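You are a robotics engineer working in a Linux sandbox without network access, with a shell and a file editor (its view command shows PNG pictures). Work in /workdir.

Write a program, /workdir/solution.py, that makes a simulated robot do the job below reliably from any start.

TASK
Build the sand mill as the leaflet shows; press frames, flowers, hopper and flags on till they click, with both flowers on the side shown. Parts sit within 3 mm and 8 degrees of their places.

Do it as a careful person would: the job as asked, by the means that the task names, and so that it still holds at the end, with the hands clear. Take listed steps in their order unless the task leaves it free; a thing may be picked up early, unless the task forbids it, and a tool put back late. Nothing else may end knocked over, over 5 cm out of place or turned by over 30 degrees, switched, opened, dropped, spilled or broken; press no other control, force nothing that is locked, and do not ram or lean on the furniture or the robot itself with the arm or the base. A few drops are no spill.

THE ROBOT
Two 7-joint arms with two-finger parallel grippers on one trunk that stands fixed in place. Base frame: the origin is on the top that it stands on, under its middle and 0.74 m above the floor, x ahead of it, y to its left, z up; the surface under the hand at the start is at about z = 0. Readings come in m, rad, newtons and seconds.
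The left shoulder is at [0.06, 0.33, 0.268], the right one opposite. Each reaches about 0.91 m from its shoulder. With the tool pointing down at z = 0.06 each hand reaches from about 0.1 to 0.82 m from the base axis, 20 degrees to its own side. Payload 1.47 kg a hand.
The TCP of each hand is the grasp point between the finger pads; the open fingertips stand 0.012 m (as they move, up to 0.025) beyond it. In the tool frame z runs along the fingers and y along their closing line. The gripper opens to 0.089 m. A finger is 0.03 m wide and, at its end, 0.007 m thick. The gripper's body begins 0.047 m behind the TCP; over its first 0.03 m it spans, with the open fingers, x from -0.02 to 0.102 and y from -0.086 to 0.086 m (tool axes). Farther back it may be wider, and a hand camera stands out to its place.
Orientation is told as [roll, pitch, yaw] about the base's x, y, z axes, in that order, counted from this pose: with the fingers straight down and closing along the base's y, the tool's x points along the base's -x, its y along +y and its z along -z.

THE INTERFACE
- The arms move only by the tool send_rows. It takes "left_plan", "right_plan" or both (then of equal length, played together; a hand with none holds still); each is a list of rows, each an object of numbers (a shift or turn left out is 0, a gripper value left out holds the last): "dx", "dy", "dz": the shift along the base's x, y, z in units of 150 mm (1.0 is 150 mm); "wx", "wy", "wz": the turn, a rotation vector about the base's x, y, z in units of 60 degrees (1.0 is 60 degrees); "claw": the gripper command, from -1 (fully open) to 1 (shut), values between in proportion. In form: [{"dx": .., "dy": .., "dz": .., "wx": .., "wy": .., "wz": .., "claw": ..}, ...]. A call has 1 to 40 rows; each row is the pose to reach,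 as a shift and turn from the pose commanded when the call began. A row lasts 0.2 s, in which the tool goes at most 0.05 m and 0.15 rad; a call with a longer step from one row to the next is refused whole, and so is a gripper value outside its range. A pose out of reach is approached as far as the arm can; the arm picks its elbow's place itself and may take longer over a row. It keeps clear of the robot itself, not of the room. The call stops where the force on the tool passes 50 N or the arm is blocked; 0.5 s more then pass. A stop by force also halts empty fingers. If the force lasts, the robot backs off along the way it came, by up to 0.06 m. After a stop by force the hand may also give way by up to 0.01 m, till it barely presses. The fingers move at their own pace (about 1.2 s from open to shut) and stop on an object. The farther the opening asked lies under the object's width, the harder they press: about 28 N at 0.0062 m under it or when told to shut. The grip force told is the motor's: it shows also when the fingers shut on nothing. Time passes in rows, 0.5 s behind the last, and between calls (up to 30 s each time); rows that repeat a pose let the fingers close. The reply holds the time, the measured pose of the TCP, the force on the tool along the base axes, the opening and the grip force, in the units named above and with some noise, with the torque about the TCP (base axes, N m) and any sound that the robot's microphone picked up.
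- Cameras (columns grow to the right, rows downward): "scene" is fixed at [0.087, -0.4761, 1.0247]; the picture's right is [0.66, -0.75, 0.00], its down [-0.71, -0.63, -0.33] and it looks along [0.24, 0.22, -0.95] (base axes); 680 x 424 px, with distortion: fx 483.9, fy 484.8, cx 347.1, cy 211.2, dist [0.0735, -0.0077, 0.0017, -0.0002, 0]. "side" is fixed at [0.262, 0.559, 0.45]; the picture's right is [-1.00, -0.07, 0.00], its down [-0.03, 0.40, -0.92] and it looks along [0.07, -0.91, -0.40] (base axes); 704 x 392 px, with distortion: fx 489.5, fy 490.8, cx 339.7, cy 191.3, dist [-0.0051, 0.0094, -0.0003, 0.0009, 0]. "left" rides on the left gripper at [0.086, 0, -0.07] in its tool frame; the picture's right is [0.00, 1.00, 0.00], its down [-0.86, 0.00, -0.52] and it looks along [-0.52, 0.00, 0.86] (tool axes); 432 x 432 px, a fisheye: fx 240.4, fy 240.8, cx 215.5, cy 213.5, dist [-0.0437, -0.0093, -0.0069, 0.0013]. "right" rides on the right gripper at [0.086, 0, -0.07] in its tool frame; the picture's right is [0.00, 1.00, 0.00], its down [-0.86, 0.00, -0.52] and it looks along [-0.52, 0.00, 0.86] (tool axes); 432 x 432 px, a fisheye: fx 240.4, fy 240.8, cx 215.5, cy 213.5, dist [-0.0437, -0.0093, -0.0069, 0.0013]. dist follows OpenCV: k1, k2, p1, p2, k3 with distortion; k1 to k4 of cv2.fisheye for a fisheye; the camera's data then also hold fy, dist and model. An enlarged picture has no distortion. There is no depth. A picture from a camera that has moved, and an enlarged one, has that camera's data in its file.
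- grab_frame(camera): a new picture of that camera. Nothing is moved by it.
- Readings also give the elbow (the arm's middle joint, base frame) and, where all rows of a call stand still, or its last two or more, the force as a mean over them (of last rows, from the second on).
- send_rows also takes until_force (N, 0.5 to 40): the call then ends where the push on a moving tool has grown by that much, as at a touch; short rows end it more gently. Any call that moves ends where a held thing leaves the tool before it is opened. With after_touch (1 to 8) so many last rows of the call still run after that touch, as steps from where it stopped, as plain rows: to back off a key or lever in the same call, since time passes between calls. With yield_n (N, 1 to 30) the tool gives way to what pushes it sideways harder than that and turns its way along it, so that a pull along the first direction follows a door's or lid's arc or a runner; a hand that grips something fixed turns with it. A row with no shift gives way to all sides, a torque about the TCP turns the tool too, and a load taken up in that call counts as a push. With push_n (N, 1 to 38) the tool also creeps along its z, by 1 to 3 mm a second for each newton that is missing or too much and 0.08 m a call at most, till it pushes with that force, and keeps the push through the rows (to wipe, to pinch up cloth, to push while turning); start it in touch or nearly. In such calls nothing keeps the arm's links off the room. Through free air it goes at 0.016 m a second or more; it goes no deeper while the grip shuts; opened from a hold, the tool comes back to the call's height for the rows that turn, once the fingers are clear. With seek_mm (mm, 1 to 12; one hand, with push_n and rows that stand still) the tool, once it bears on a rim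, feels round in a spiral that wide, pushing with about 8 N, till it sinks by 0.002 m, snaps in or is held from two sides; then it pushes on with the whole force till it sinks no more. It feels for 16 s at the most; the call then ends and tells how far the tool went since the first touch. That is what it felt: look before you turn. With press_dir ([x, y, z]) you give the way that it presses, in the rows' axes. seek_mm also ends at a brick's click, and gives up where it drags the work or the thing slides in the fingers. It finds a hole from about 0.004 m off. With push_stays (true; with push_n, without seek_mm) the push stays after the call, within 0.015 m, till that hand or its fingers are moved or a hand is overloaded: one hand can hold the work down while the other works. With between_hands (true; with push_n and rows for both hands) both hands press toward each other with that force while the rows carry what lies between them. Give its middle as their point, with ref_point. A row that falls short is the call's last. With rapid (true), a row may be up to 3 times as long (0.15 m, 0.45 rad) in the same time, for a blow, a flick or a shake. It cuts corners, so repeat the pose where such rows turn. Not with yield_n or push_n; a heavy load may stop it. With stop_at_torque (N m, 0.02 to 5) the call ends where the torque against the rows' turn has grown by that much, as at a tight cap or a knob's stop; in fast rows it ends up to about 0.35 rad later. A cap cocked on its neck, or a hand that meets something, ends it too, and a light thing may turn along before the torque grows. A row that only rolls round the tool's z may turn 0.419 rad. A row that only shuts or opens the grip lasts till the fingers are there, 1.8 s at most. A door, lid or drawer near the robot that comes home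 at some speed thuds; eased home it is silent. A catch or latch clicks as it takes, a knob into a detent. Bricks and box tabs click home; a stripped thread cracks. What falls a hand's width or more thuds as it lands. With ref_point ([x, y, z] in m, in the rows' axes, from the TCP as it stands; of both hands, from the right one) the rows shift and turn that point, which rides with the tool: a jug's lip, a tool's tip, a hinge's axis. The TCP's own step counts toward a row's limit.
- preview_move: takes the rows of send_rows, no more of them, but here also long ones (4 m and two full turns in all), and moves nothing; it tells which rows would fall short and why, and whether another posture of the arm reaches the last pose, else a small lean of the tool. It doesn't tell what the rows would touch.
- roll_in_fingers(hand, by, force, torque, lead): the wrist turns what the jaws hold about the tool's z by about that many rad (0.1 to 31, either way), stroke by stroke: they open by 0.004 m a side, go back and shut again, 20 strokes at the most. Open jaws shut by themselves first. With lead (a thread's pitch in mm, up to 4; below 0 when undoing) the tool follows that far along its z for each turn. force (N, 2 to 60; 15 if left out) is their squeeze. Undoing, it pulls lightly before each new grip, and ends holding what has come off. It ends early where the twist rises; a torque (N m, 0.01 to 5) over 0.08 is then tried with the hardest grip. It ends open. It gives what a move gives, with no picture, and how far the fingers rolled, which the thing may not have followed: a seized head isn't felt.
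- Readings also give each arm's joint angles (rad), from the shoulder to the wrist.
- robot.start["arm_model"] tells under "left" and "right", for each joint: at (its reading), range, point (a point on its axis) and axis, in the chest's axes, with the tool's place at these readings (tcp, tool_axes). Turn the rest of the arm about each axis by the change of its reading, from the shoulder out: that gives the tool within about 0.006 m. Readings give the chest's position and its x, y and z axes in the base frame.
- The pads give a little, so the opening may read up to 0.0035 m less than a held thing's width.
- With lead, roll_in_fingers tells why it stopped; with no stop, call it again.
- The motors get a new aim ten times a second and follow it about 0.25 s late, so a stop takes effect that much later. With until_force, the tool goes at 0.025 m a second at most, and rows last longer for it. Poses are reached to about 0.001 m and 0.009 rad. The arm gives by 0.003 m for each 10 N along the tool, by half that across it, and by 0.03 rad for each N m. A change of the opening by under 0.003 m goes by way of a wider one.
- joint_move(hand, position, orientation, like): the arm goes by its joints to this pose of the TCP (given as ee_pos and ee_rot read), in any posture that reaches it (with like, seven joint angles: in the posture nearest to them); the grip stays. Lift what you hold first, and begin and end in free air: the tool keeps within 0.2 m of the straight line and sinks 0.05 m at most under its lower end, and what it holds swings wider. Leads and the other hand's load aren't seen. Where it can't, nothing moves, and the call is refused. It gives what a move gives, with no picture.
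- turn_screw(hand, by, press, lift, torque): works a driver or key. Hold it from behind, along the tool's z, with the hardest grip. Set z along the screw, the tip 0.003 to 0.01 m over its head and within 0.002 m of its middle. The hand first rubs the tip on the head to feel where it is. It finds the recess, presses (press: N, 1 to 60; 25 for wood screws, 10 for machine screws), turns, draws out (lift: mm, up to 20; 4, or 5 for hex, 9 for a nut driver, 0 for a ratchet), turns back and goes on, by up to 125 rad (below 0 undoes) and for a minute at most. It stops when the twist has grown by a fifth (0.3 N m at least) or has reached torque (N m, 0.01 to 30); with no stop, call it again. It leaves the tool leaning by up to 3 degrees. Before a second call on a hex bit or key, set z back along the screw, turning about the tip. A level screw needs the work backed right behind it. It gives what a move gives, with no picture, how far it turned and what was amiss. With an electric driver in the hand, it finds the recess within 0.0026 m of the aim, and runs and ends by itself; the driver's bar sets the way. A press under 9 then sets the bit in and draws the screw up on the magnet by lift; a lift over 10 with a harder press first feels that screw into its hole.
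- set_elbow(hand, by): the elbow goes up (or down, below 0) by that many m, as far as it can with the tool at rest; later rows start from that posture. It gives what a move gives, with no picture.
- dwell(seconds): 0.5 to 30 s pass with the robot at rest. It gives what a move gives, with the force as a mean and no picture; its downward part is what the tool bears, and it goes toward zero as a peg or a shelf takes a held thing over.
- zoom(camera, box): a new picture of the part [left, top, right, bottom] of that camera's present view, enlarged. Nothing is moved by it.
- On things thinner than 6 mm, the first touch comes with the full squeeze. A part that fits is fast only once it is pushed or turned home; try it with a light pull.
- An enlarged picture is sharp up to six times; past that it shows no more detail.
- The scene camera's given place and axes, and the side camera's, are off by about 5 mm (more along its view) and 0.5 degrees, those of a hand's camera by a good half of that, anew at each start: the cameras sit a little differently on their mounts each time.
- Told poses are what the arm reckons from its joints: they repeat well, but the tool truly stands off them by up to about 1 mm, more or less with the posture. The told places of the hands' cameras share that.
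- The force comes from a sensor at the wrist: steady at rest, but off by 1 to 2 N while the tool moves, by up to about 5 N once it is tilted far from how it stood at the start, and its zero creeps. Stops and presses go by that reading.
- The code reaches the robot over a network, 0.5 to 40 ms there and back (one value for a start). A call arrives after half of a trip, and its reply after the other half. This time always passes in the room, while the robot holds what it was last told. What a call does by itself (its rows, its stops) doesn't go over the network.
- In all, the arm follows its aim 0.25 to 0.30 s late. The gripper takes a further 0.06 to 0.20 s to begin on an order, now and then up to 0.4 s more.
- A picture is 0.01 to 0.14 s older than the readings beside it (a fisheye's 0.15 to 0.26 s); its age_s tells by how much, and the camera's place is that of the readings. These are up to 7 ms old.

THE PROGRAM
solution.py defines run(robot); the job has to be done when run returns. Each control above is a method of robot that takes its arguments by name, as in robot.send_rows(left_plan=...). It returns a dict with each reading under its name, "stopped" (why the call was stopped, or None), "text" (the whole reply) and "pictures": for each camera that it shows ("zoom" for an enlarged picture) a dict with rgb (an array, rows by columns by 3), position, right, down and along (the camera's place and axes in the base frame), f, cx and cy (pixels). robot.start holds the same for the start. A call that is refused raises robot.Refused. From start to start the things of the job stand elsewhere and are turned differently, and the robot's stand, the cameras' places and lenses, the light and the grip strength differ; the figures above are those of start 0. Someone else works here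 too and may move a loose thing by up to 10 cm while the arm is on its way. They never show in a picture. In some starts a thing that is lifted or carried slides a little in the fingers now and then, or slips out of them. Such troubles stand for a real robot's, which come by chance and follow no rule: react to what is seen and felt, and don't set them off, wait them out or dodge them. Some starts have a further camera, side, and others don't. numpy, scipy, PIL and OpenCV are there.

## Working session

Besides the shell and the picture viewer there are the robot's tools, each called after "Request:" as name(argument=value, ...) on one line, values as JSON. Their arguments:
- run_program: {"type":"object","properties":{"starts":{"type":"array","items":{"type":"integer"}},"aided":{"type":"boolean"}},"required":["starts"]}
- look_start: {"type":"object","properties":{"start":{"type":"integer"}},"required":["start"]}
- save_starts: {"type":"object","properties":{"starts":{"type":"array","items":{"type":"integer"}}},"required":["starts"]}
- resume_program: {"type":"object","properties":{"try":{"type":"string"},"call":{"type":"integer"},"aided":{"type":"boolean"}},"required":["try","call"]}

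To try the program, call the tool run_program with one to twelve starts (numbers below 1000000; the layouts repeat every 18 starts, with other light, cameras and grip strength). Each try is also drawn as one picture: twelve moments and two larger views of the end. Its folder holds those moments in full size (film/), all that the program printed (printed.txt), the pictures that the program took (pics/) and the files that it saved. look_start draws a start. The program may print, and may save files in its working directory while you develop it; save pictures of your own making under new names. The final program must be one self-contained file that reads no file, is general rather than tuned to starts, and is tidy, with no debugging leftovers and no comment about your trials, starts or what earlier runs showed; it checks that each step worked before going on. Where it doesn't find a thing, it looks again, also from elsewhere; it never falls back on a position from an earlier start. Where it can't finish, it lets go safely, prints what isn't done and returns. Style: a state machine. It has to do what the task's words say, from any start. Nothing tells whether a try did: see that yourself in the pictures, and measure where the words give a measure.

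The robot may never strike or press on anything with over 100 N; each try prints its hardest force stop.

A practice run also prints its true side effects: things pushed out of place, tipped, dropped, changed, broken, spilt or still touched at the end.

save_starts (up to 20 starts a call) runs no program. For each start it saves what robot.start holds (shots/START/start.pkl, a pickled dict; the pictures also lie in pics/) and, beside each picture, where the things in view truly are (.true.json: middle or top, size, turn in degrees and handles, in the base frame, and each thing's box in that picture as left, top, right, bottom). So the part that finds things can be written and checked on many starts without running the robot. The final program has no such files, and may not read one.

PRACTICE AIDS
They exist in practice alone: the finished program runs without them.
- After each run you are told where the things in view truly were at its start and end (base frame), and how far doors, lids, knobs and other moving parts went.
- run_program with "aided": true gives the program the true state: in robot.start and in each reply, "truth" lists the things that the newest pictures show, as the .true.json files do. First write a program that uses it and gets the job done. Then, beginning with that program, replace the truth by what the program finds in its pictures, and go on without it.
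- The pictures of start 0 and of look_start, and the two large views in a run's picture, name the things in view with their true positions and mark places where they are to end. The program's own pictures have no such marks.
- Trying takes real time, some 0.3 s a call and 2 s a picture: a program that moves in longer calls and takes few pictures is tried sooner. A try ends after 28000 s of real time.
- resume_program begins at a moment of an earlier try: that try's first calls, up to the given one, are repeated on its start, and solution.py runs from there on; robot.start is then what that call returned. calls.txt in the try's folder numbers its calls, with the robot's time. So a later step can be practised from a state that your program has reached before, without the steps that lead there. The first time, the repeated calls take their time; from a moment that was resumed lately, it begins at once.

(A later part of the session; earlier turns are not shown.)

View /workdir/m0.png

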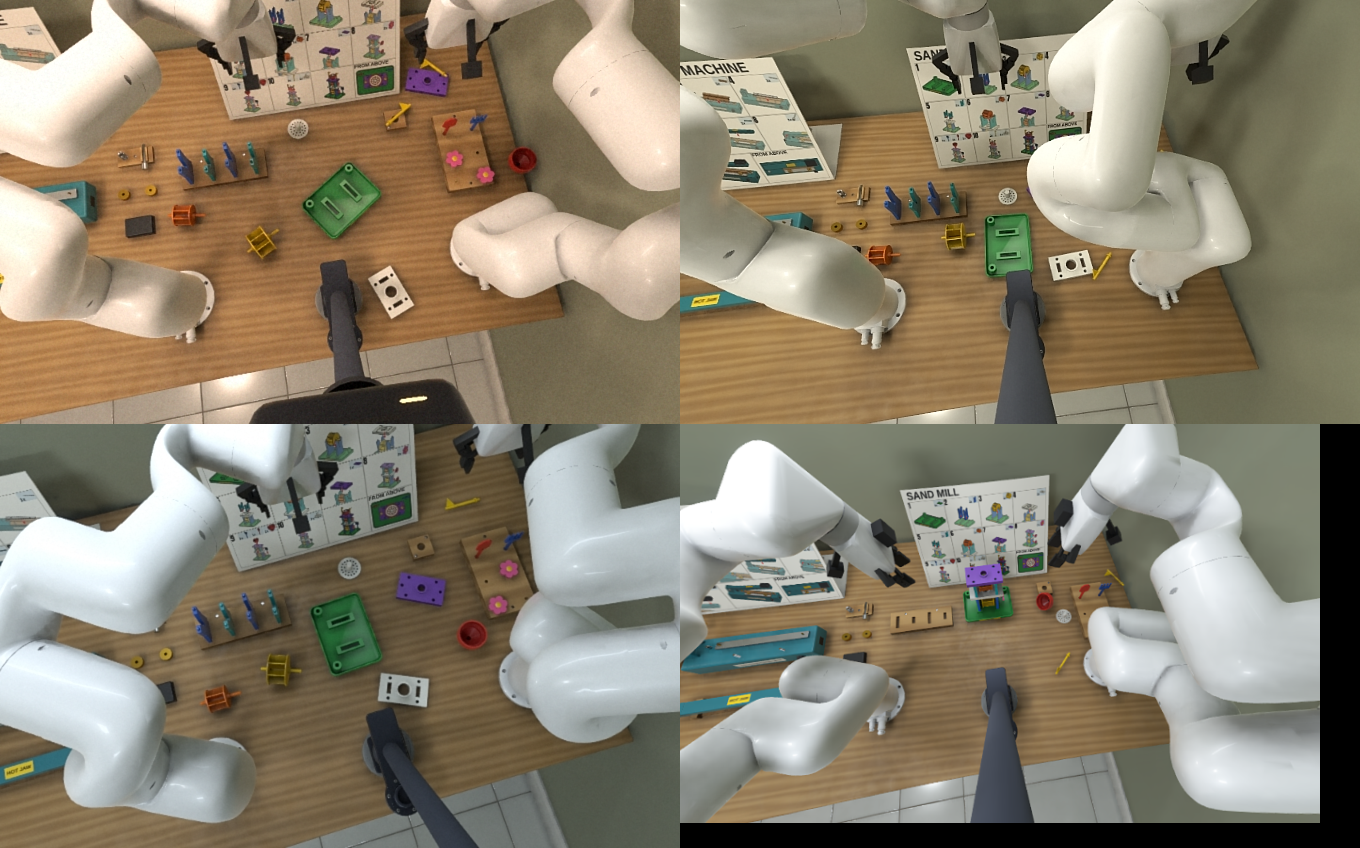

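```bash
cd /workdir && wc -l src/*.py && cat src/e_arm.py
```

```text
   102 src/a_geom.py
    96 src/b_mesh.py
   178 src/c_parts.py
   257 src/d_view.py
   213 src/e_arm.py
   232 src/f_hand.py
   305 src/g_find.py
   121 src/h_world.py
   179 src/i_move.py
   138 src/j_grasp.py
   345 src/k_plan.py
   245 src/l_look.py
   352 src/m_job.py
  2763 total
# ---------------------------------------------------------------------------
# The robot's shape and kinematics
# ---------------------------------------------------------------------------

WIDE_OPEN = 88.8 * MM
# Boxes in mm (x, y and z, each from and to). A finger's count from its pad's tip, the others from the TCP.
FINGER_BOXES = np.array([(-15, 15, 0, 7, -38, 0), (-9, 9, 0, 12, -38, -10), (-15, 15, 3, 19, -54, -38),
                         (-10, 10, 10, 34, -69, -48)])
PALM_BOXES = np.array([(-22, 22, -53, 53, -77, -47), (-32, 32, -53, 53, -110, -77), (-39, 39, -50, 50, -150, -110),
                       (66, 104, -16, 16, -100, -58), (30, 80, -6, 6, -120, -85)])
JOINT_GIVE = np.array([0.8, 0.8, 1.2, 1.4, 1.4, 1.2, 1.2]) * 1e-3   # rad for each N m
# Balls in the base frame (centre and radius) that hold the stand between the arms.
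TRUNK_BALLS = np.array([(0, 0, 0.02, 0.055), (0, 0, 0.06, 0.055), (0, 0, 0.1, 0.045), (0.045, 0, 0.105, 0.04),
                        *((-0.015 - 0.012 * i, 0, 0.14 + 0.04 * i, 0.035) for i in range(16))])


def tip_reach(width):
    """How far the fingertips stand beyond the TCP: their linkage swings on an arc."""
    return math.sqrt((55 * MM) ** 2 - (width / 2 - 8.9 * MM) ** 2) - 30 * MM


def fingers_mesh():
    """The open fingers as the hand's own camera sees them."""
    tip = tip_reach(WIDE_OPEN) / MM
    pads = prism(oblong(15, 3.5), tip - 36, tip).copies((0,), (-49.1, 49.1))
    return pads + prism(oblong(9, 2), tip - 36, tip - 10).copies((0,), (-54.6, 54.6))


FINGERS = Kind("fingers", "dark", fingers_mesh(), 2, [])


def gripper_boxes(width):
    """The gripper at that opening as boxes in the tool frame: n x 3 axes x (from, to)."""
    finger = FINGER_BOXES.reshape(-1, 3, 2) * MM + np.array([0, width / 2, tip_reach(width)])[:, None]
    other = finger.copy()
    other[:, 1] = -finger[:, 1, ::-1]
    links = np.array([(-10, 10), (-42, 42), (-85, -44)]) * MM + np.outer(EY, (-width / 2, width / 2))
    return np.concatenate([finger, other, [links], PALM_BOXES.reshape(-1, 3, 2) * MM])


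def swept_boxes(width, back=0.0, room=1.0):
    """The gripper's boxes with some room round them, drawn out by a way back along the fingers."""
    boxes = gripper_boxes(width)
    margins = np.full((len(boxes), 3), 4 * MM)
    margins[[0, 1, 4, 5]] = (1.2 * MM, 1.2 * MM, 0.7 * MM)
    return boxes + margins[..., None] * (-room, room) - np.outer(EZ, (back, 0))


def box_corners(boxes):
    return np.array([corner for box in boxes for corner in itertools.product(*box)])


def box_triangles(boxes, margin=0.0):
    return np.concatenate([
        prism(oblong(*(np.ptp(box[:2], axis=1) / 2 + margin)) + box[:2].mean(1), box[2, 0] - margin,
              box[2, 1] + margin).triangles for box in boxes])


def box_balls(boxes, size):
    """Balls that fill the boxes, one for each cell of about that size."""
    balls = []
    for box in boxes:
        cells = np.ceil(np.ptp(box, axis=1) / size - 1e-6).astype(int)
        side = np.ptp(box, axis=1) / cells
        centres = box[:, 0] + (np.indices(cells).reshape(3, -1).T + 0.5) * side
        balls.append(np.c_[centres, np.full(len(centres), 0.42 * norm(side))])
    return np.concatenate(balls)


def box_distance(boxes, points):
    """For each point, the distance to the nearest box (below 0 inside)."""
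    beyond = np.abs(points[:, None] - boxes.mean(2)) - np.ptp(boxes, axis=2) / 2
    return (np.linalg.norm(np.maximum(beyond, 0), axis=2) + np.minimum(beyond.max(2), 0)).min(1)


def balls_at(T, balls):
    """The balls at one pose or at many."""
    centres = balls[:, :3] @ T[..., :3, :3].swapaxes(-1, -2) + T[..., None, :3, 3]
    return np.concatenate([centres, np.broadcast_to(balls[:, 3:], centres[..., :1].shape)], -1)


def ball_gaps(a, b):
    """The gaps between two sets of balls: ... x len(a) x len(b)."""
    p, q = a[..., :3], b[..., :3].swapaxes(-1, -2)
    squares = (p * p).sum(-1, keepdims=True) + (q * q).sum(-2, keepdims=True) - 2 * p @ q
    return np.sqrt(np.abs(squares)) - a[..., None, 3] - b[..., None, :, 3]


class Arm:
    """One arm's kinematics. Postures are arrays of seven angles, and may come many at once."""

    def __init__(self, model, chest):
        self.known = np.array(model["at"])
        self.limits = np.array(model["range"])
        self.limits[:2] = self.limits[:2].clip([[-2.1], [-1.45]], 2.1)   # beyond these the arm folds over its own shoulder
        self.limits[5, 0] = 0                                            # the wrist keeps to one side of straight
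        self.points = apply(chest, model["point"])
        self.axes = unit(np.array(model["axis"]) @ chest[:3, :3].T)
        self.tool = chest @ pose(model["tcp"], Rotation.from_matrix(np.array(model["tool_axes"]).T).as_matrix())
        self.shoulder, self.mirror = self.points[1], np.sign(self.axes[0, 2])
        self._crosses = np.array([np.cross(np.eye(3), axis) for axis in self.axes])
        self._wrap_in_balls()

    def _wrap_in_balls(self):
        shoulder, upper, elbow, wrist, flange = self.points[[1, 2, 3, 5, 6]]
        rise, side, out, across = unit(upper - shoulder), *self.axes[[1, 3, 5]] * self.mirror
        fore = self.axes[4] * np.sign(self.axes[4] @ (wrist - elbow))
        along = self.tool[:3, 2]
        balls = [(0, shoulder * [1, 1, 0] - 0.025 * EZ, 0.07)]
        balls += [(0, shoulder * [1, 1, share], r * MM) for share, r in zip(np.linspace(0.15, 1, 7), (64, 61, 56, 53, 52, 53, 55))]
        balls += [(1, shoulder + side * d, 0.06) for d in (0.04, 0.08)]
        balls += [(2, shoulder + rise * a + side * d, 0.056) for a, d in ((0.06, 0.075), (0.12, 0.045), (0.18, 0.005))]
        balls += [(3, upper - 0.06 * rise, 0.054), (3, elbow, 0.056), (3, elbow - 0.06 * out, 0.056)]
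        balls += [(4, (elbow + wrist - 0.24 * fore) / 2 - 0.06 * out, 0.052), (4, wrist - 0.23 * fore - 0.025 * out, 0.052)]
        balls += [(5, wrist - fore * a - across * d, r) for a, d, r in (
            (0.19, 0, 0.045), (0.145, 0.005, 0.04), (0.1, 0.035, 0.037), (0.05, 0.06, 0.04), (0, 0.055, 0.046))]
        balls += [(6, wrist, 0.05), (6, (wrist + flange - 0.095 * along) / 2, 0.047)]
        balls += [(6, flange - along * a, 0.046) for a in (0.02, 0.055, 0.09)]
        self.links = np.array([link for link, _, _ in balls])
        self.centres = np.array([[*centre, 1] for _, centre, _ in balls])
        self.radii = np.array([radius for _, _, radius in balls])

    def motions(self, postures):
        """How the foot and each link have moved from the known posture: ... x 8 x 4 x 4."""
        angles = (np.asarray(postures) - self.known)[..., None, None]
        joints = np.zeros(angles.shape[:-2] + (4, 4))
        joints[..., :3, :3] = np.sin(angles) * self._crosses + (1 - np.cos(angles)) * (self._crosses @ self._crosses)
        joints[..., :3, 3] = -np.einsum("...ij,...j->...i", joints[..., :3, :3], self.points)
        joints += np.eye(4)
        chain = [np.broadcast_to(np.eye(4), joints[..., 0, :, :].shape)]
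        for i in range(7):
            chain.append(chain[-1] @ joints[..., i, :, :])
        return np.stack(chain, -3)

    def tool_at(self, postures):
        return self.motions(postures)[..., 7, :, :] @ self.tool

    def balls(self, postures):
        centres = np.einsum("...ij,...j->...i", self.motions(postures)[..., self.links, :, :], self.centres)
        centres[..., 3] = self.radii
        return centres

    def wrist_ahead(self, posture):
        """How far the wrist is out in front of the first joint's axis."""
        return (apply(self.motions(np.r_[0, posture[1:]])[5], self.points[5]) - self.shoulder)[0]

    def twists(self, links):
        """How the tool shifts and turns with each joint: ... x 7 x 6."""
        joints, tcp = links[..., :7, :3, :], (links[..., 7:, :, :] @ self.tool)[..., :3, 3]
        axes = (joints[..., :3] @ self.axes[..., None])[..., 0]
        points = (joints[..., :3] @ self.points[..., None])[..., 0] + joints[..., 3]
        return np.concatenate([np.cross(axes, tcp - points), axes], -1)

    def give(self, posture, force, lever):
        """The shift and turn by which the tool yields to a force that acts so far from the TCP."""
        links = self.motions(posture)
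        J, along = self.twists(links), (links[7] @ self.tool)[:3, 2]
        wrench = np.r_[force, np.cross(lever, force)]
        yielding = J.T @ (JOINT_GIVE * (J @ wrench)) + wrench * np.repeat([0.17 * MM, 0.022], 3)
        return yielding[:3] + 0.11 * MM * along * (along @ force), yielding[3:]

    def solve(self, goals, seeds, elbow_freedom=1.0):
        """Postures near the seeds that reach the goals, and which of them do so within the joints' ranges."""
        q = np.array(seeds, float)
        freedom = np.array([1, 1, elbow_freedom, 1, 1, 1, 1])
        for _ in range(14):
            links = self.motions(q)
            tools = links[:, 7] @ self.tool
            miss = np.c_[goals[..., :3, 3] - tools[:, :3, 3],
                         0.3 * rotvec(goals[..., :3, :3] @ tools[:, :3, :3].swapaxes(1, 2))]
            if np.abs(miss).max() < 1e-4:
                break
            J = self.twists(links) * np.repeat([1, 0.3], 3) * freedom[:, None]
            step = (J @ np.linalg.solve(J.swapaxes(1, 2) @ J + 1e-4 * np.eye(6), miss[..., None]))[..., 0] * freedom
            q += step / np.maximum(1, np.abs(step).max(1, keepdims=True) / 0.7)
        q[:, ::2] = wrap(q[:, ::2])
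        within = ((q > self.limits[:, 0] + 0.1) & (q < self.limits[:, 1] - 0.1)).all(1)
        return q, within & (np.abs(miss).max(1) < 1e-3)

    def follow(self, posture, poses):
        """The postures that rows through these poses lead to, or None if the arm cannot follow them."""
        path = [np.asarray(posture)]
        for T in poses:
            q, good = self.solve(T, path[-1:])
            if not good[0] or np.abs(q[0] - path[-1]).max() > 0.45:
                return None
            path.append(q[0])

    def strain(self, q):
        """How awkward postures are."""
        spare = np.minimum(q - self.limits[:, 0], self.limits[:, 1] - q)
        return (0.8 * np.abs(q[..., 2]) + 0.25 * np.abs(q[..., 4]) + 0.08 * np.abs(q[..., 6])
                + 3 * np.maximum(0, 0.4 - spare).sum(-1) + 1.5 * np.maximum(0, 1.1 - q[..., 3]))

    def choices(self, goals, elbows=(0, -0.7, 0.7)):
        """For each of many goals some postures, and their strains: infinite where they do not reach it."""
        way = goals[:, :3, 3] - 0.2 * goals[:, :3, 2] - self.shoulder
        seeds = np.array([(heading(to) * self.mirror - 0.7 * elbow, 0, elbow, 2, roll, 1.2, 0)
                          for to in way for elbow in elbows for roll in (0, -1.6, 1.6)])
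        goals = np.repeat(goals, 3 * len(elbows), 0)
        left_over = rotvec(self.tool_at(seeds)[:, :3, :3].swapaxes(1, 2) @ goals[:, :3, :3])[:, 2]
        seeds[:, 6] = left_over * np.sign(self.axes[6] @ self.tool[:3, 2])
        q, good = self.solve(goals, seeds, elbow_freedom=0.15)
        return q.reshape(len(way), -1, 7), np.where(good, self.strain(q), np.inf).reshape(len(way), -1)

    def postures(self, goal):
        """The different postures that reach the goal, the easiest first."""
        (q,), (strains,) = self.choices(goal[None], (0, -0.6, 0.6, -1.2, 1.2))
        q = q[np.argsort(strains)[:np.isfinite(strains).sum()]]
        return q[~np.tril(np.abs(q[:, None] - q).max(2) < 0.3, -1).any(1)]
```

```bash
cd /workdir && cat src/h_world.py
```

```text
# ---------------------------------------------------------------------------
# What stands where
# ---------------------------------------------------------------------------

def best_run(values):
    """First and last index of the run of values with the greatest sum."""
    sums = np.r_[0, np.cumsum(values)]
    end = int(np.argmax(sums - np.minimum.accumulate(sums)))
    return int(np.argmin(sums[:end + 1])), end - 1


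def table_corners(views):
    """The least and the greatest x and y of the table's top."""
    xs, ys = np.arange(-0.4, 1.0, 4 * MM), np.arange(-1.3, 1.3, 2 * MM)
    labels = np.array([view.read(view.labels, lattice(xs, ys, [0])[:, :, 0], COLOURS.index("dark")) for view in views])
    wood, wall = ((labels == COLOURS.index(name)).sum(0) for name in ("wood", "other"))
    table = 2 * wood > wall
    right, left = best_run(table[(xs > 0.1) & (xs < 0.6)].mean(0) - 0.2)
    near, far = best_run(table[:, right:left].mean(1) - 0.1)
    return np.array([xs[near], ys[right]]), np.array([xs[far], ys[left]])


@dataclass(eq=False)
class Seat:
    """A part's place in the mill."""

    kind: Kind
    local: np.ndarray   # its pose in the base's frame
    bearers: list       # the seats of the parts that guide and bear it
    free: float         # so far out of the seat it is free of them
    drop: float = 0.0   # so far out it is let go; with 0 it is pressed in till it clicks
    filled: bool = False

    @property
    def clicks(self):
        return bool(self.bearers) and not self.drop

    @property
    def backed(self):
        """Whether pressing the part in would shove or tip the mill, were it not for the other hand."""
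        return self.kind in (FLOWER, FLAG)


def leaflet_seats():
    """The seats in the leaflet's order. The base's sockets are on its +y side, and the flowers go on +x."""
    seats = []

    def add(kind, place, bearers, free, drop=0, axes=np.eye(4)):
        seats.append(Seat(kind, pose(np.array(place) * MM) @ axes, bearers, free * MM, drop * MM))
        return seats[-1]

    across, level = turn(EZ * 90 * DEG), turn(EY * 90 * DEG)
    base = add(BASE, (0, 0, 0), [], 0)
    lower = [base] + [add(TALL_FRAME, (x, 0, 16), [base], 10, axes=across) for x in (-30, 30)]
    big_wheel = add(BIG_WHEEL, (0, 0, 55.6), lower, 51, 11, level)
    floor = add(FLOOR, (0, 0, 95.8), lower, 7.5, 5.5)
    upper = [floor] + [add(SHORT_FRAME, (x, 0, 107.8), [floor], 10, axes=across) for x in (-30, 30)]
    small_wheel = add(SMALL_WHEEL, (0, 0, 138.6), upper, 42, 11, level)
    roof = add(ROOF, (0, 0, 169.7), upper, 7.5, 5.5)
    add(FLOWER, (38, 0, 55.6), [big_wheel], 10, axes=level)
    add(FLOWER, (38, 0, 138.6), [small_wheel], 10, axes=level)
    hopper = add(HOPPER, (0, 0, 176.7), [roof], 9)
    add(RAKE, (62, 40, 5), [base], 23, 6)
    add(SPADE, (-62, 40, 5), [base], 23, 6)
    add(FLAG, (42, 0, 181.7), [roof, hopper], 9)
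    add(FLAG, (-42, 0, 181.7), [roof, hopper], 9)
    add(SIEVE, (0, 0, 212), [roof, hopper], 12, 3)
    return seats


class World:
    """The table, with walls at its right and far edges, and the things on it."""

    def __init__(self, views):
        for view in views:
            view.balance()
        self.low, self.high = table_corners(views)
        self.ground = 0.29   # all below is taken as filled until it has been looked at
        self.site = None     # where the mill is built
        self.tight = False   # whether the present errand has to do with less room and with odd grasps
        self.seats = leaflet_seats()
        self.loose, self.fixtures = [], []
        self.clutter = np.zeros((0, 3))

    def but(self, **changes):
        world = copy.copy(self)
        vars(world).update(changes)
        return world

    def without(self, *parts):
        return self.but(loose=[part for part in self.loose if part not in parts])

    def before(self, seat):
        """The world with the mill built up to that seat."""
        return self.but(seats=[replace(earlier, filled=True) for earlier in self.seats[:self.seats.index(seat)]])

    def seated(self, seat):
        return Part(seat.kind, self.site @ seat.local)

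    def way_out(self, seat):
        return self.site[:3, 0] if seat.kind is FLOWER else EZ

    @property
    def mill(self):
        return [self.seated(seat) for seat in self.seats if seat.filled]

    @property
    def open_seats(self):
        return [seat for seat in self.seats if not seat.filled]

    @property
    def things(self):
        return self.mill + self.loose + self.fixtures

    def points(self):
        return np.concatenate([self.clutter] + [part.skin for part in self.things])

    def wall_gaps(self, points):
        return np.minimum(points[..., 1] - self.low[1], self.high[0] - points[..., 0])
```

```bash
cd /workdir && cat src/i_move.py src/j_grasp.py
```

```text
# ---------------------------------------------------------------------------
# Free ways for the arms
# ---------------------------------------------------------------------------

JOINT_LEVERS = np.array([0.5, 0.55, 0.45, 0.45, 0.25, 0.28, 0.1])   # about how far each joint swings things


class Space:
    """The room that one arm has, as things stand now."""

    def __init__(self, world, hand, avoid=np.zeros((0, 4))):
        self.world, self.hand, self.arm = world, hand, hand.arm
        points = world.points()
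        self.things = cKDTree(np.r_[points[spread(points, 7 * MM)], [-EZ]])
        stand = np.r_[TRUNK_BALLS - (0, 0, 0, 8 * MM), hand.other.arm.balls(hand.other.posture)[self.arm.links == 0]]
        self.avoid = np.r_[stand - (0, 0, 0, 10 * MM * world.tight), avoid] + (0, 0, 0, 24 * MM)
        self.tool = hand.tool_balls(hand.width)

    def gaps(self, postures, at_work=False):
        """For each posture, the least gaps beyond the margins, kind by kind. At work the gripper may be near things."""
        links = np.r_[self.arm.links, np.full(len(self.tool), 7)]
        balls = np.concatenate([self.arm.balls(postures), balls_at(self.arm.tool_at(postures), self.tool)], 1)
        outer = balls[:, (links >= 3) & (links < (7 if at_work else 8))]
        centres, radii = outer[..., :3], outer[..., 3] + (12 if at_work else 21) * MM
        upper = balls[:, links == 2]
        gaps = [self.world.wall_gaps(centres) - radii,
                self.world.wall_gaps(upper[..., :3]) - upper[..., 3] - 8 * MM,
                centres[..., 2] - radii - self.world.ground,
                np.minimum(self.things.query(centres, distance_upper_bound=0.1)[0] - radii, 1),
                ball_gaps(balls[:, links >= 1], self.avoid).min(2),
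                ball_gaps(balls[:, links >= 5], balls[:, links <= 2]).min(2) - (32 if at_work else 25) * MM,
                ball_gaps(balls[:, links == 7], balls[:, (links == 3) | (links == 4)]).min(2) - 20 * MM]
        return np.stack([kind.min(1) for kind in gaps], 1)

    def spare(self, postures, at_work=False):
        return self.gaps(postures, at_work).min(1)

    def strains(self, goals):
        """For each of many poses, the strain of the easiest free posture."""
        postures, strains = self.arm.choices(goals)
        reached = np.isfinite(strains)
        strains[reached] += np.where(self.spare(postures[reached]) > 0, 0, np.inf)
        return strains.min(1)

    def passable(self, a, b, allowances):
        """Whether the straight way between two postures is free. At its ends it may be as tight as allowed."""
        length = norm((b - a) * JOINT_LEVERS)
        along = np.linspace(0, length, 2 + int(length / 0.015))
        least = np.clip(1.3 - np.c_[along, length - along] / 0.08, 0, 1) @ allowances
        least = np.maximum(least, allowances.min(0))
        postures = np.linspace(a, b, len(along))
        return all((self.gaps(postures[part]) >= least[part]).all() for part in (slice(None, None, 5), slice(None)))

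    def route(self, goal):
        """Postures to pass on a free way to the goal posture, or None."""
        ends = np.array([self.hand.posture, goal])
        allowances = np.minimum(self.gaps(ends) - 3 * MM, 0)
        if self.passable(*ends, allowances):
            return [goal]
        nodes = np.r_[ends, self.byways(ends)]
        allowances = np.pad(allowances, ((0, len(nodes) - 2), (0, 0)))
        lengths = np.linalg.norm((nodes[:, None] - nodes) * JOINT_LEVERS, axis=2) + 0.12
        lengths[0, 1] = lengths[1, 0] = 0
        free = set()
        for _ in range(1200):
            before = dijkstra(lengths, indices=0, return_predecessors=True)[1]
            way = [1]
            while way[0] > 0:
                way.insert(0, before[way[0]])
            if way[0] < 0:
                break
            for i, j in zip(way, way[1:]):
                if (i, j) not in free and not self.passable(nodes[i], nodes[j], allowances[[i, j]]):
                    lengths[i, j] = lengths[j, i] = 0
                    for k in {i, j} - {0, 1}:
                        lengths[k] *= 1.1
                    break
                free.add((i, j))
            else:
                return list(nodes[way[1:]])
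        return None

    def byways(self, ends):
        """Free postures above, behind and between two postures."""
        tools = self.arm.tool_at(ends)
        raised = [(moved(T @ shift(z=-back), EZ * rise), q) for T, q in zip(tools, ends)
                  for back in (0, 0.05, 0.12) for rise in (0.02, 0.07, 0.14, 0.24)]
        postures, good = self.arm.solve(*map(np.array, zip(*raised)))
        spreads = np.linspace(0.02, 0.4, 500)[:, None] / np.maximum(JOINT_LEVERS, 0.3)
        scattered = ends[0] + RANDOM.random((500, 1)) * (ends[1] - ends[0]) + RANDOM.normal(size=(500, 7)) * spreads
        scattered = np.clip(scattered, self.arm.limits[:, 0] + 0.15, self.arm.limits[:, 1] - 0.15)
        postures = np.r_[postures[good], scattered]
        places = self.arm.tool_at(postures)[:, :3, 3]
        postures = postures[(self.spare(postures) > 5 * MM) & (places[:, 0] > self.world.low[0]) & (places[:, 2] < 0.6)]
        return np.r_[postures[:60], RANDOM.permutation(postures[60:])[:60]]

    def path(self, posture, poses, allowance):
        """The postures that rows through the poses lead to from a first one, or None if they are not free."""
        path = self.arm.follow(posture, [T for A, B in zip(poses, poses[1:]) for T in line(A, B, 0.03, 0.2)])
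        return path if path is not None and self.spare(path, at_work=True).min() > -allowance else None

    def work(self, poses, allowance=0.0):
        """The easiest postures in which rows lead through the poses, or None."""
        if ball_gaps(balls_at(np.array(poses), self.tool), self.avoid).min() < -allowance:
            return None
        postures = self.arm.postures(poses[0])
        paths = (self.path(posture, poses, allowance) for posture in postures[self.spare(postures, at_work=True) > -allowance])
        return next((path for path in paths if path is not None), None)


def hop(hand, start, end, goal, splits=4):
    """Go straight from one posture to another: by the joints, in halves if need be, or at last by rows.

    With the wrist near the first joint's axis, the robot keeps to the posture that is asked for only over a short way.
    """
    places = hand.arm.tool_at(np.linspace(start, end, 9))[:, :3, 3]
    bulge = np.linalg.norm(places - np.linspace(places[0], places[-1], 9), axis=1).max()
    short = not splits or norm((end - start) * JOINT_LEVERS) < 0.08
    plain = hand.arm.wrist_ahead(end) > 0.11 or np.abs(end - start)[:6].max() < 0.45
    if short or plain and bulge < 0.12 and places[[0, -1], 2].min() - places[:, 2].min() < 0.03:
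        with contextlib.suppress(Refusal):
            return hand.jump(end, goal)
    if short:
        return hand.glide(goal, 25 * MM)
    middle = (start + end) / 2
    hop(hand, start, middle, hand.arm.tool_at(middle), splits - 1)
    return hop(hand, middle, end, goal, splits - 1)


def travel(world, hand, posture, goal):
    """Take a hand round everything to the goal pose in about that posture. Tells whether there was a way."""
    route = Space(world, hand, hand.other.balls()).route(posture) or []
    for node in route:
        hop(hand, hand.posture, node, goal if node is route[-1] else hand.arm.tool_at(node))
    return bool(route)


def visit(world, hand, goals, avoid=np.zeros((0, 4))):
    """Take a hand to the first of the goals that it can get to in free air. Tells whether there was one."""
    space = Space(world, hand, np.r_[hand.other.balls(), avoid])
    for goal in goals:
        postures = hand.arm.postures(goal)
        if any(travel(world, hand, posture, goal) for posture in postures[space.spare(postures) > 3 * MM][:2]):
            return True
    return False


def perches(world, hand):
    """Poses high up on a hand's own side, from which it overlooks the mill if it can."""
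    target = world.site[:3, 3] + 0.08 * EZ
    poses = [hand.looking(target, azimuth, elevation, distance) for distance in (0.38, 0.48, 0.58)
             for elevation in (40, 55) for azimuth in (-80, -55, -105, -30)]
    return poses + [moved(TOOL_DOWN, hand.arm.shoulder + (x, y, z))
                    for z in (0.15, 0.3) for y in (0, 0.15) for x in (0.3, 0.4, 0.2)]


def make_way(world, hand, balls):
    """Take a hand out of the room that the balls need. Tells whether it is out."""
    if ball_gaps(hand.balls()[np.sum(hand.arm.links == 0):], balls).min() > 28 * MM:
        return True
    return hand.exit is None and visit(world, hand, perches(world, hand), balls)


def reach(world, hand, poses):
    """Take a hand to the first of the poses so that rows lead through the others. Returns the postures on that way."""
    space = Space(world, hand)
    path = next((path for allowance in (0, 4 * MM) if (path := space.work(poses, allowance)) is not None), None)
    if path is None or not make_way(world, hand.other, hand.balls(path)):
        raise Trouble(f"no room to work for the {hand.name} hand")
    if not travel(world, hand, path[0], poses[0]):
        make_way(world, hand.other, hand.balls(np.r_[np.linspace(hand.posture, path[0], 6), path]))
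        if not travel(world, hand, path[0], poses[0]):
            raise Trouble(f"no free way for the {hand.name} arm")
    path = space.path(hand.posture, poses, allowance=8 * MM)
    if path is None:
        raise Trouble(f"the {hand.name} arm arrived in a posture that leaves it no room")
    return path


# ---------------------------------------------------------------------------
# Ways to hold the parts
# ---------------------------------------------------------------------------

@dataclass(eq=False)
class Grasp:
    tool: np.ndarray   # the tool's pose in the part's frame
    width: float
    opening: float     # of the fingers on their way in and out
    cost: float
    seats: bool        # whether the part may be put into the mill by it
    spins: bool        # whether it fits at any turn about the part's z
    slew: np.ndarray   # how the closing fingers move the part, in the tool frame

    def closed_at(self, width):
        """Whether fingers that have stopped at that width hold the part as meant."""
        return abs(width - self.width) < 2 * MM + 0.08 * self.width

    def likeness(self, other):
        """From 1 where the fingertips of both grasps come down in the same places, toward 0."""
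        a, b = (apply(g.tool, [(0, side * g.opening / 2, tip_reach(g.opening)) for side in (-1, 1)]) for g in (self, other))
        return math.exp(-min(norm(a - b), norm(a - b[::-1])) / (10 * MM))

    def twins(self, part):
        """The like grasps round the part's z. On something round that is not upright, one of them closes level."""
        if self.spins or not part.kind.folds:
            level = heading(part.pose[2]) - heading(self.tool[:, 1]) + 90 * DEG if abs(part.pose[2, 2]) < 0.95 else 0
            angles = level + np.arange(0, 360, 15) * DEG
        else:
            angles = np.arange(0, 360, 360 // part.kind.folds) * DEG
        return [replace(self, tool=turn(EZ * angle) @ self.tool) for angle in angles]


def pinches(point, approach, across, width, depth, pitches, gape=16, cost=0.0, seats=False, spins=False):
    """Grasps that close across a point, with the pads' foremost corner so deep beyond it (all in mm).

    The tool comes along the approach, pitched either way about the closing line, with its camera on either side.
    """
    grasps = []
    for pitch in sorted({sign * pitch * DEG for pitch in pitches for sign in (1, -1)}):
        z = turn(across * pitch)[:3, :3] @ approach
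        tips = (point + approach * (depth - 14 * abs(math.sin(pitch)))) * MM
        for y in (across, -across):
            tool = pose(tips - z * tip_reach(width * MM), np.c_[np.cross(y, z), y, z])
            opening = min((width + gape) * MM, WIDE_OPEN)
            grasps.append(Grasp(tool, width * MM, opening, cost + 1.5 * pitch ** 2, seats, spins, np.eye(4)))
    return grasps


def all_round(kind, *lines, spins=False):
    """Odd grasps for a part that lies awkwardly: across each line (point, direction, width and depth)
    from every side from which the gripper clears the part itself."""
    grasps = []
    for (point, across, width, depth), angle in itertools.product(lines, range(0, 360, 30)):
        approach = turn(across * angle * DEG)[:3, :3] @ np.roll(across, 1)
        for grasp in pinches(point, approach, across, width, depth, (0,), 8, cost=2, spins=spins):
            skin = apply(inv(grasp.tool), kind.skin)
            if all(box_distance(swept_boxes(w, 0.1, 0), skin).min() > 0 for w in (grasp.width + 3.5 * MM, grasp.opening)):
                grasps.append(grasp)
    return grasps


def frame_grasps(notch):
    grasps = pinches((0, 0, notch + 12), -EZ, EY, 7.7, 0, (0, 15, 30), 18, seats=True)
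    return grasps + pinches((0, 0, 8), -EY, EX, 55.5, 2.5, (0, 20))


def wheel_grasps(radius):
    grasps = pinches((0, 0, 0), -EX, EY, 2 * radius - 3, 0.6 * radius, (0,), 18, seats=True)
    return grasps + pinches((0, 0, 41), -EX, EY, 6, 8, (0, 25))


def plate_grasps():
    grasps = []
    for x in (0, 18):
        grasps += pinches((x, 0, 6), -EZ, EY, 58, 4.6, (0, 15, 30), cost=x / 20, seats=True)
        grasps += pinches((x, 0, 6), -EZ, EY, 58, 4.6, (0,), 7, cost=1.5 + x / 20, seats=True)
    return grasps + pinches((24, 0, 6), EZ, EY, 58, 4.6, (0, 20)) + pinches((28, 29, 6), -EY, EZ, 12, 12, (0, 25))


def flower_grasps():
    from_face = pinches((0, 0, 11.5), -EZ, EY, 36.5, 9.3, (20, 30, 40), seats=True)
    camera_on_top = [grasp for grasp in from_face if grasp.tool[2, 0] < 0]
    return (camera_on_top + pinches((0, 0, 11.5), -EZ, EY, 36.5, 8, (0, 55))
            + pinches((0, 0, 0), EZ, EY, 14.8, 7, (0, 25), spins=True))


def tool_grasps(blade):
    grasps = pinches((0, 0, blade), -EZ, EY, 3.8, 0, (0, 15, 25, 35, 45, 60), 9, seats=True)
    return grasps + pinches((0, 0, 32), -EY, EX, 7.6, 2.4, (0,), spins=True)


def flag_grasps():
    """From the top the pads also take in most of the pennant, so that it cannot turn far."""
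    grasps = pinches((0, 6, 51), -EZ, EX, 6.8, 0, (0, 15, 30), 12, seats=True)
    for (i, z), (j, depth), (k, gape) in itertools.product(enumerate((26, 19)), enumerate((6, 3.4, 2.4)), enumerate((14, 7))):
        grasps += pinches((0, 0, z), -EX, EY, 6.8, depth, (0, 20, 40), gape, 0.3 * i + 0.4 * j + k, spins=True)
    return grasps


def cornered_flag_grasps():
    """End to end, or askew so that the flag swings into line."""
    grasps = [grasp for y in (-12, 12) for grasp in pinches((0, y, 31.5), -EX, EZ, 80, 2.4, (0,), cost=2.5, spins=True)]
    for z, angle in itertools.product((19, 32), (-30, 30, -55, 55)):
        skew = turn(EX * angle * DEG, EZ * z * MM)
        grasps += [replace(grasp, tool=skew @ grasp.tool, slew=inv(grasp.tool) @ skew @ grasp.tool)
                   for grasp in pinches((0, 0, z), -EX, EY, 6.8, 2.8, (30, 45), 32, 2.5 + abs(angle) / 50, spins=True)]
    return grasps


GRASPS = {
    BASE: [grasp for x in (-30, 30) for grasp in pinches((x, 0, 16), -EZ, EX, 18, 10.5, (0, 15), seats=True)],
    TALL_FRAME: frame_grasps(36.6), SHORT_FRAME: frame_grasps(20), BIG_WHEEL: wheel_grasps(32), SMALL_WHEEL: wheel_grasps(24),
    FLOOR: plate_grasps(), ROOF: plate_grasps(), FLOWER: flower_grasps(), FLAG: flag_grasps(),
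    SPADE: tool_grasps(70), RAKE: tool_grasps(62),
    HOPPER: (pinches((0, 0, 39), -EZ, EY, 58.2, 10, (0, 15, 30, 45), seats=True)
             + pinches((0, 0, 39), -EX, EY, 58.2, 10, (0, 20)) + pinches((0, 0, 0), EZ, EY, 15.6, 8, (0, 25))),
    SIEVE: (pinches((0, 0, 28), -EZ, EY, 13, 17, (0, 15, 30), 14, seats=True)
            + pinches((0, 0, 2), EZ, EY, 50, 8, (0, 25, 50)))}
ODD_GRASPS = {
    BASE: all_round(BASE, ((30, 0, 16), EX, 18, 8), ((-30, 0, 16), EX, 18, 8), ((0, 45, 6), EZ, 12, 0), ((0, -45, 6), EZ, 12, 0)),
    **{kind: all_round(kind, ((0, 0, 10), EY, 7.7, 0), ((20, 0, top - 14), EY, 7.7, 0), ((0, 0, 8), EX, 55.5, 2.5),
                       ((0, 0, top - 8), EX, 55.5, 2.5)) for kind, top in ((TALL_FRAME, 80), (SHORT_FRAME, 62))},
    **{kind: all_round(kind, ((0, 0, 0), EY, 2 * r - 3, 12), ((r - 18, 0, 0), EZ, 38, 0), ((0, 0, 41), EY, 6, 8))
       for kind, r in ((BIG_WHEEL, 32), (SMALL_WHEEL, 24.8))},
    **{kind: all_round(kind, ((0, 0, 6), EY, 58, 4.6), ((36, 0, 6), EY, 58, 4.6), ((36, 15, 6), EZ, 12, 0),
                       ((36, -15, 6), EZ, 12, 0)) for kind in (FLOOR, ROOF)},
    **{kind: all_round(kind, ((0, 0, 68), EY, 3.8, 0)) + all_round(kind, ((0, 0, 32), EX, 7.6, 2.4), spins=True)
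       for kind in (SPADE, RAKE)},
    FLOWER: all_round(FLOWER, ((0, 0, 11.5), EY, 36.5, 2.5), ((0, 0, 7.5), EZ, 15, 4)),
    HOPPER: all_round(HOPPER, ((0, 0, 39), EY, 58.2, 6), ((25.5, 0, 41), EX, 7, 4), ((0, 0, 4), EY, 15.6, 4)),
    SIEVE: all_round(SIEVE, ((0, 0, 20), EY, 13, 4), ((0, 0, 2), EY, 50, 8), ((17, 0, 1.75), EZ, 3.5, 6)),
    FLAG: cornered_flag_grasps()}
# From the side on a teal frame that stands in the finished tower.
WAIST_GRASPS = [grasp for gape, cost in ((12, 0), (5, 1)) for depth in (7, 4)
                for grasp in pinches((0, 0, 23), -EY, EX, 50.5, depth, (15, 25, 35, 45), gape, cost + 2 / depth)]
```

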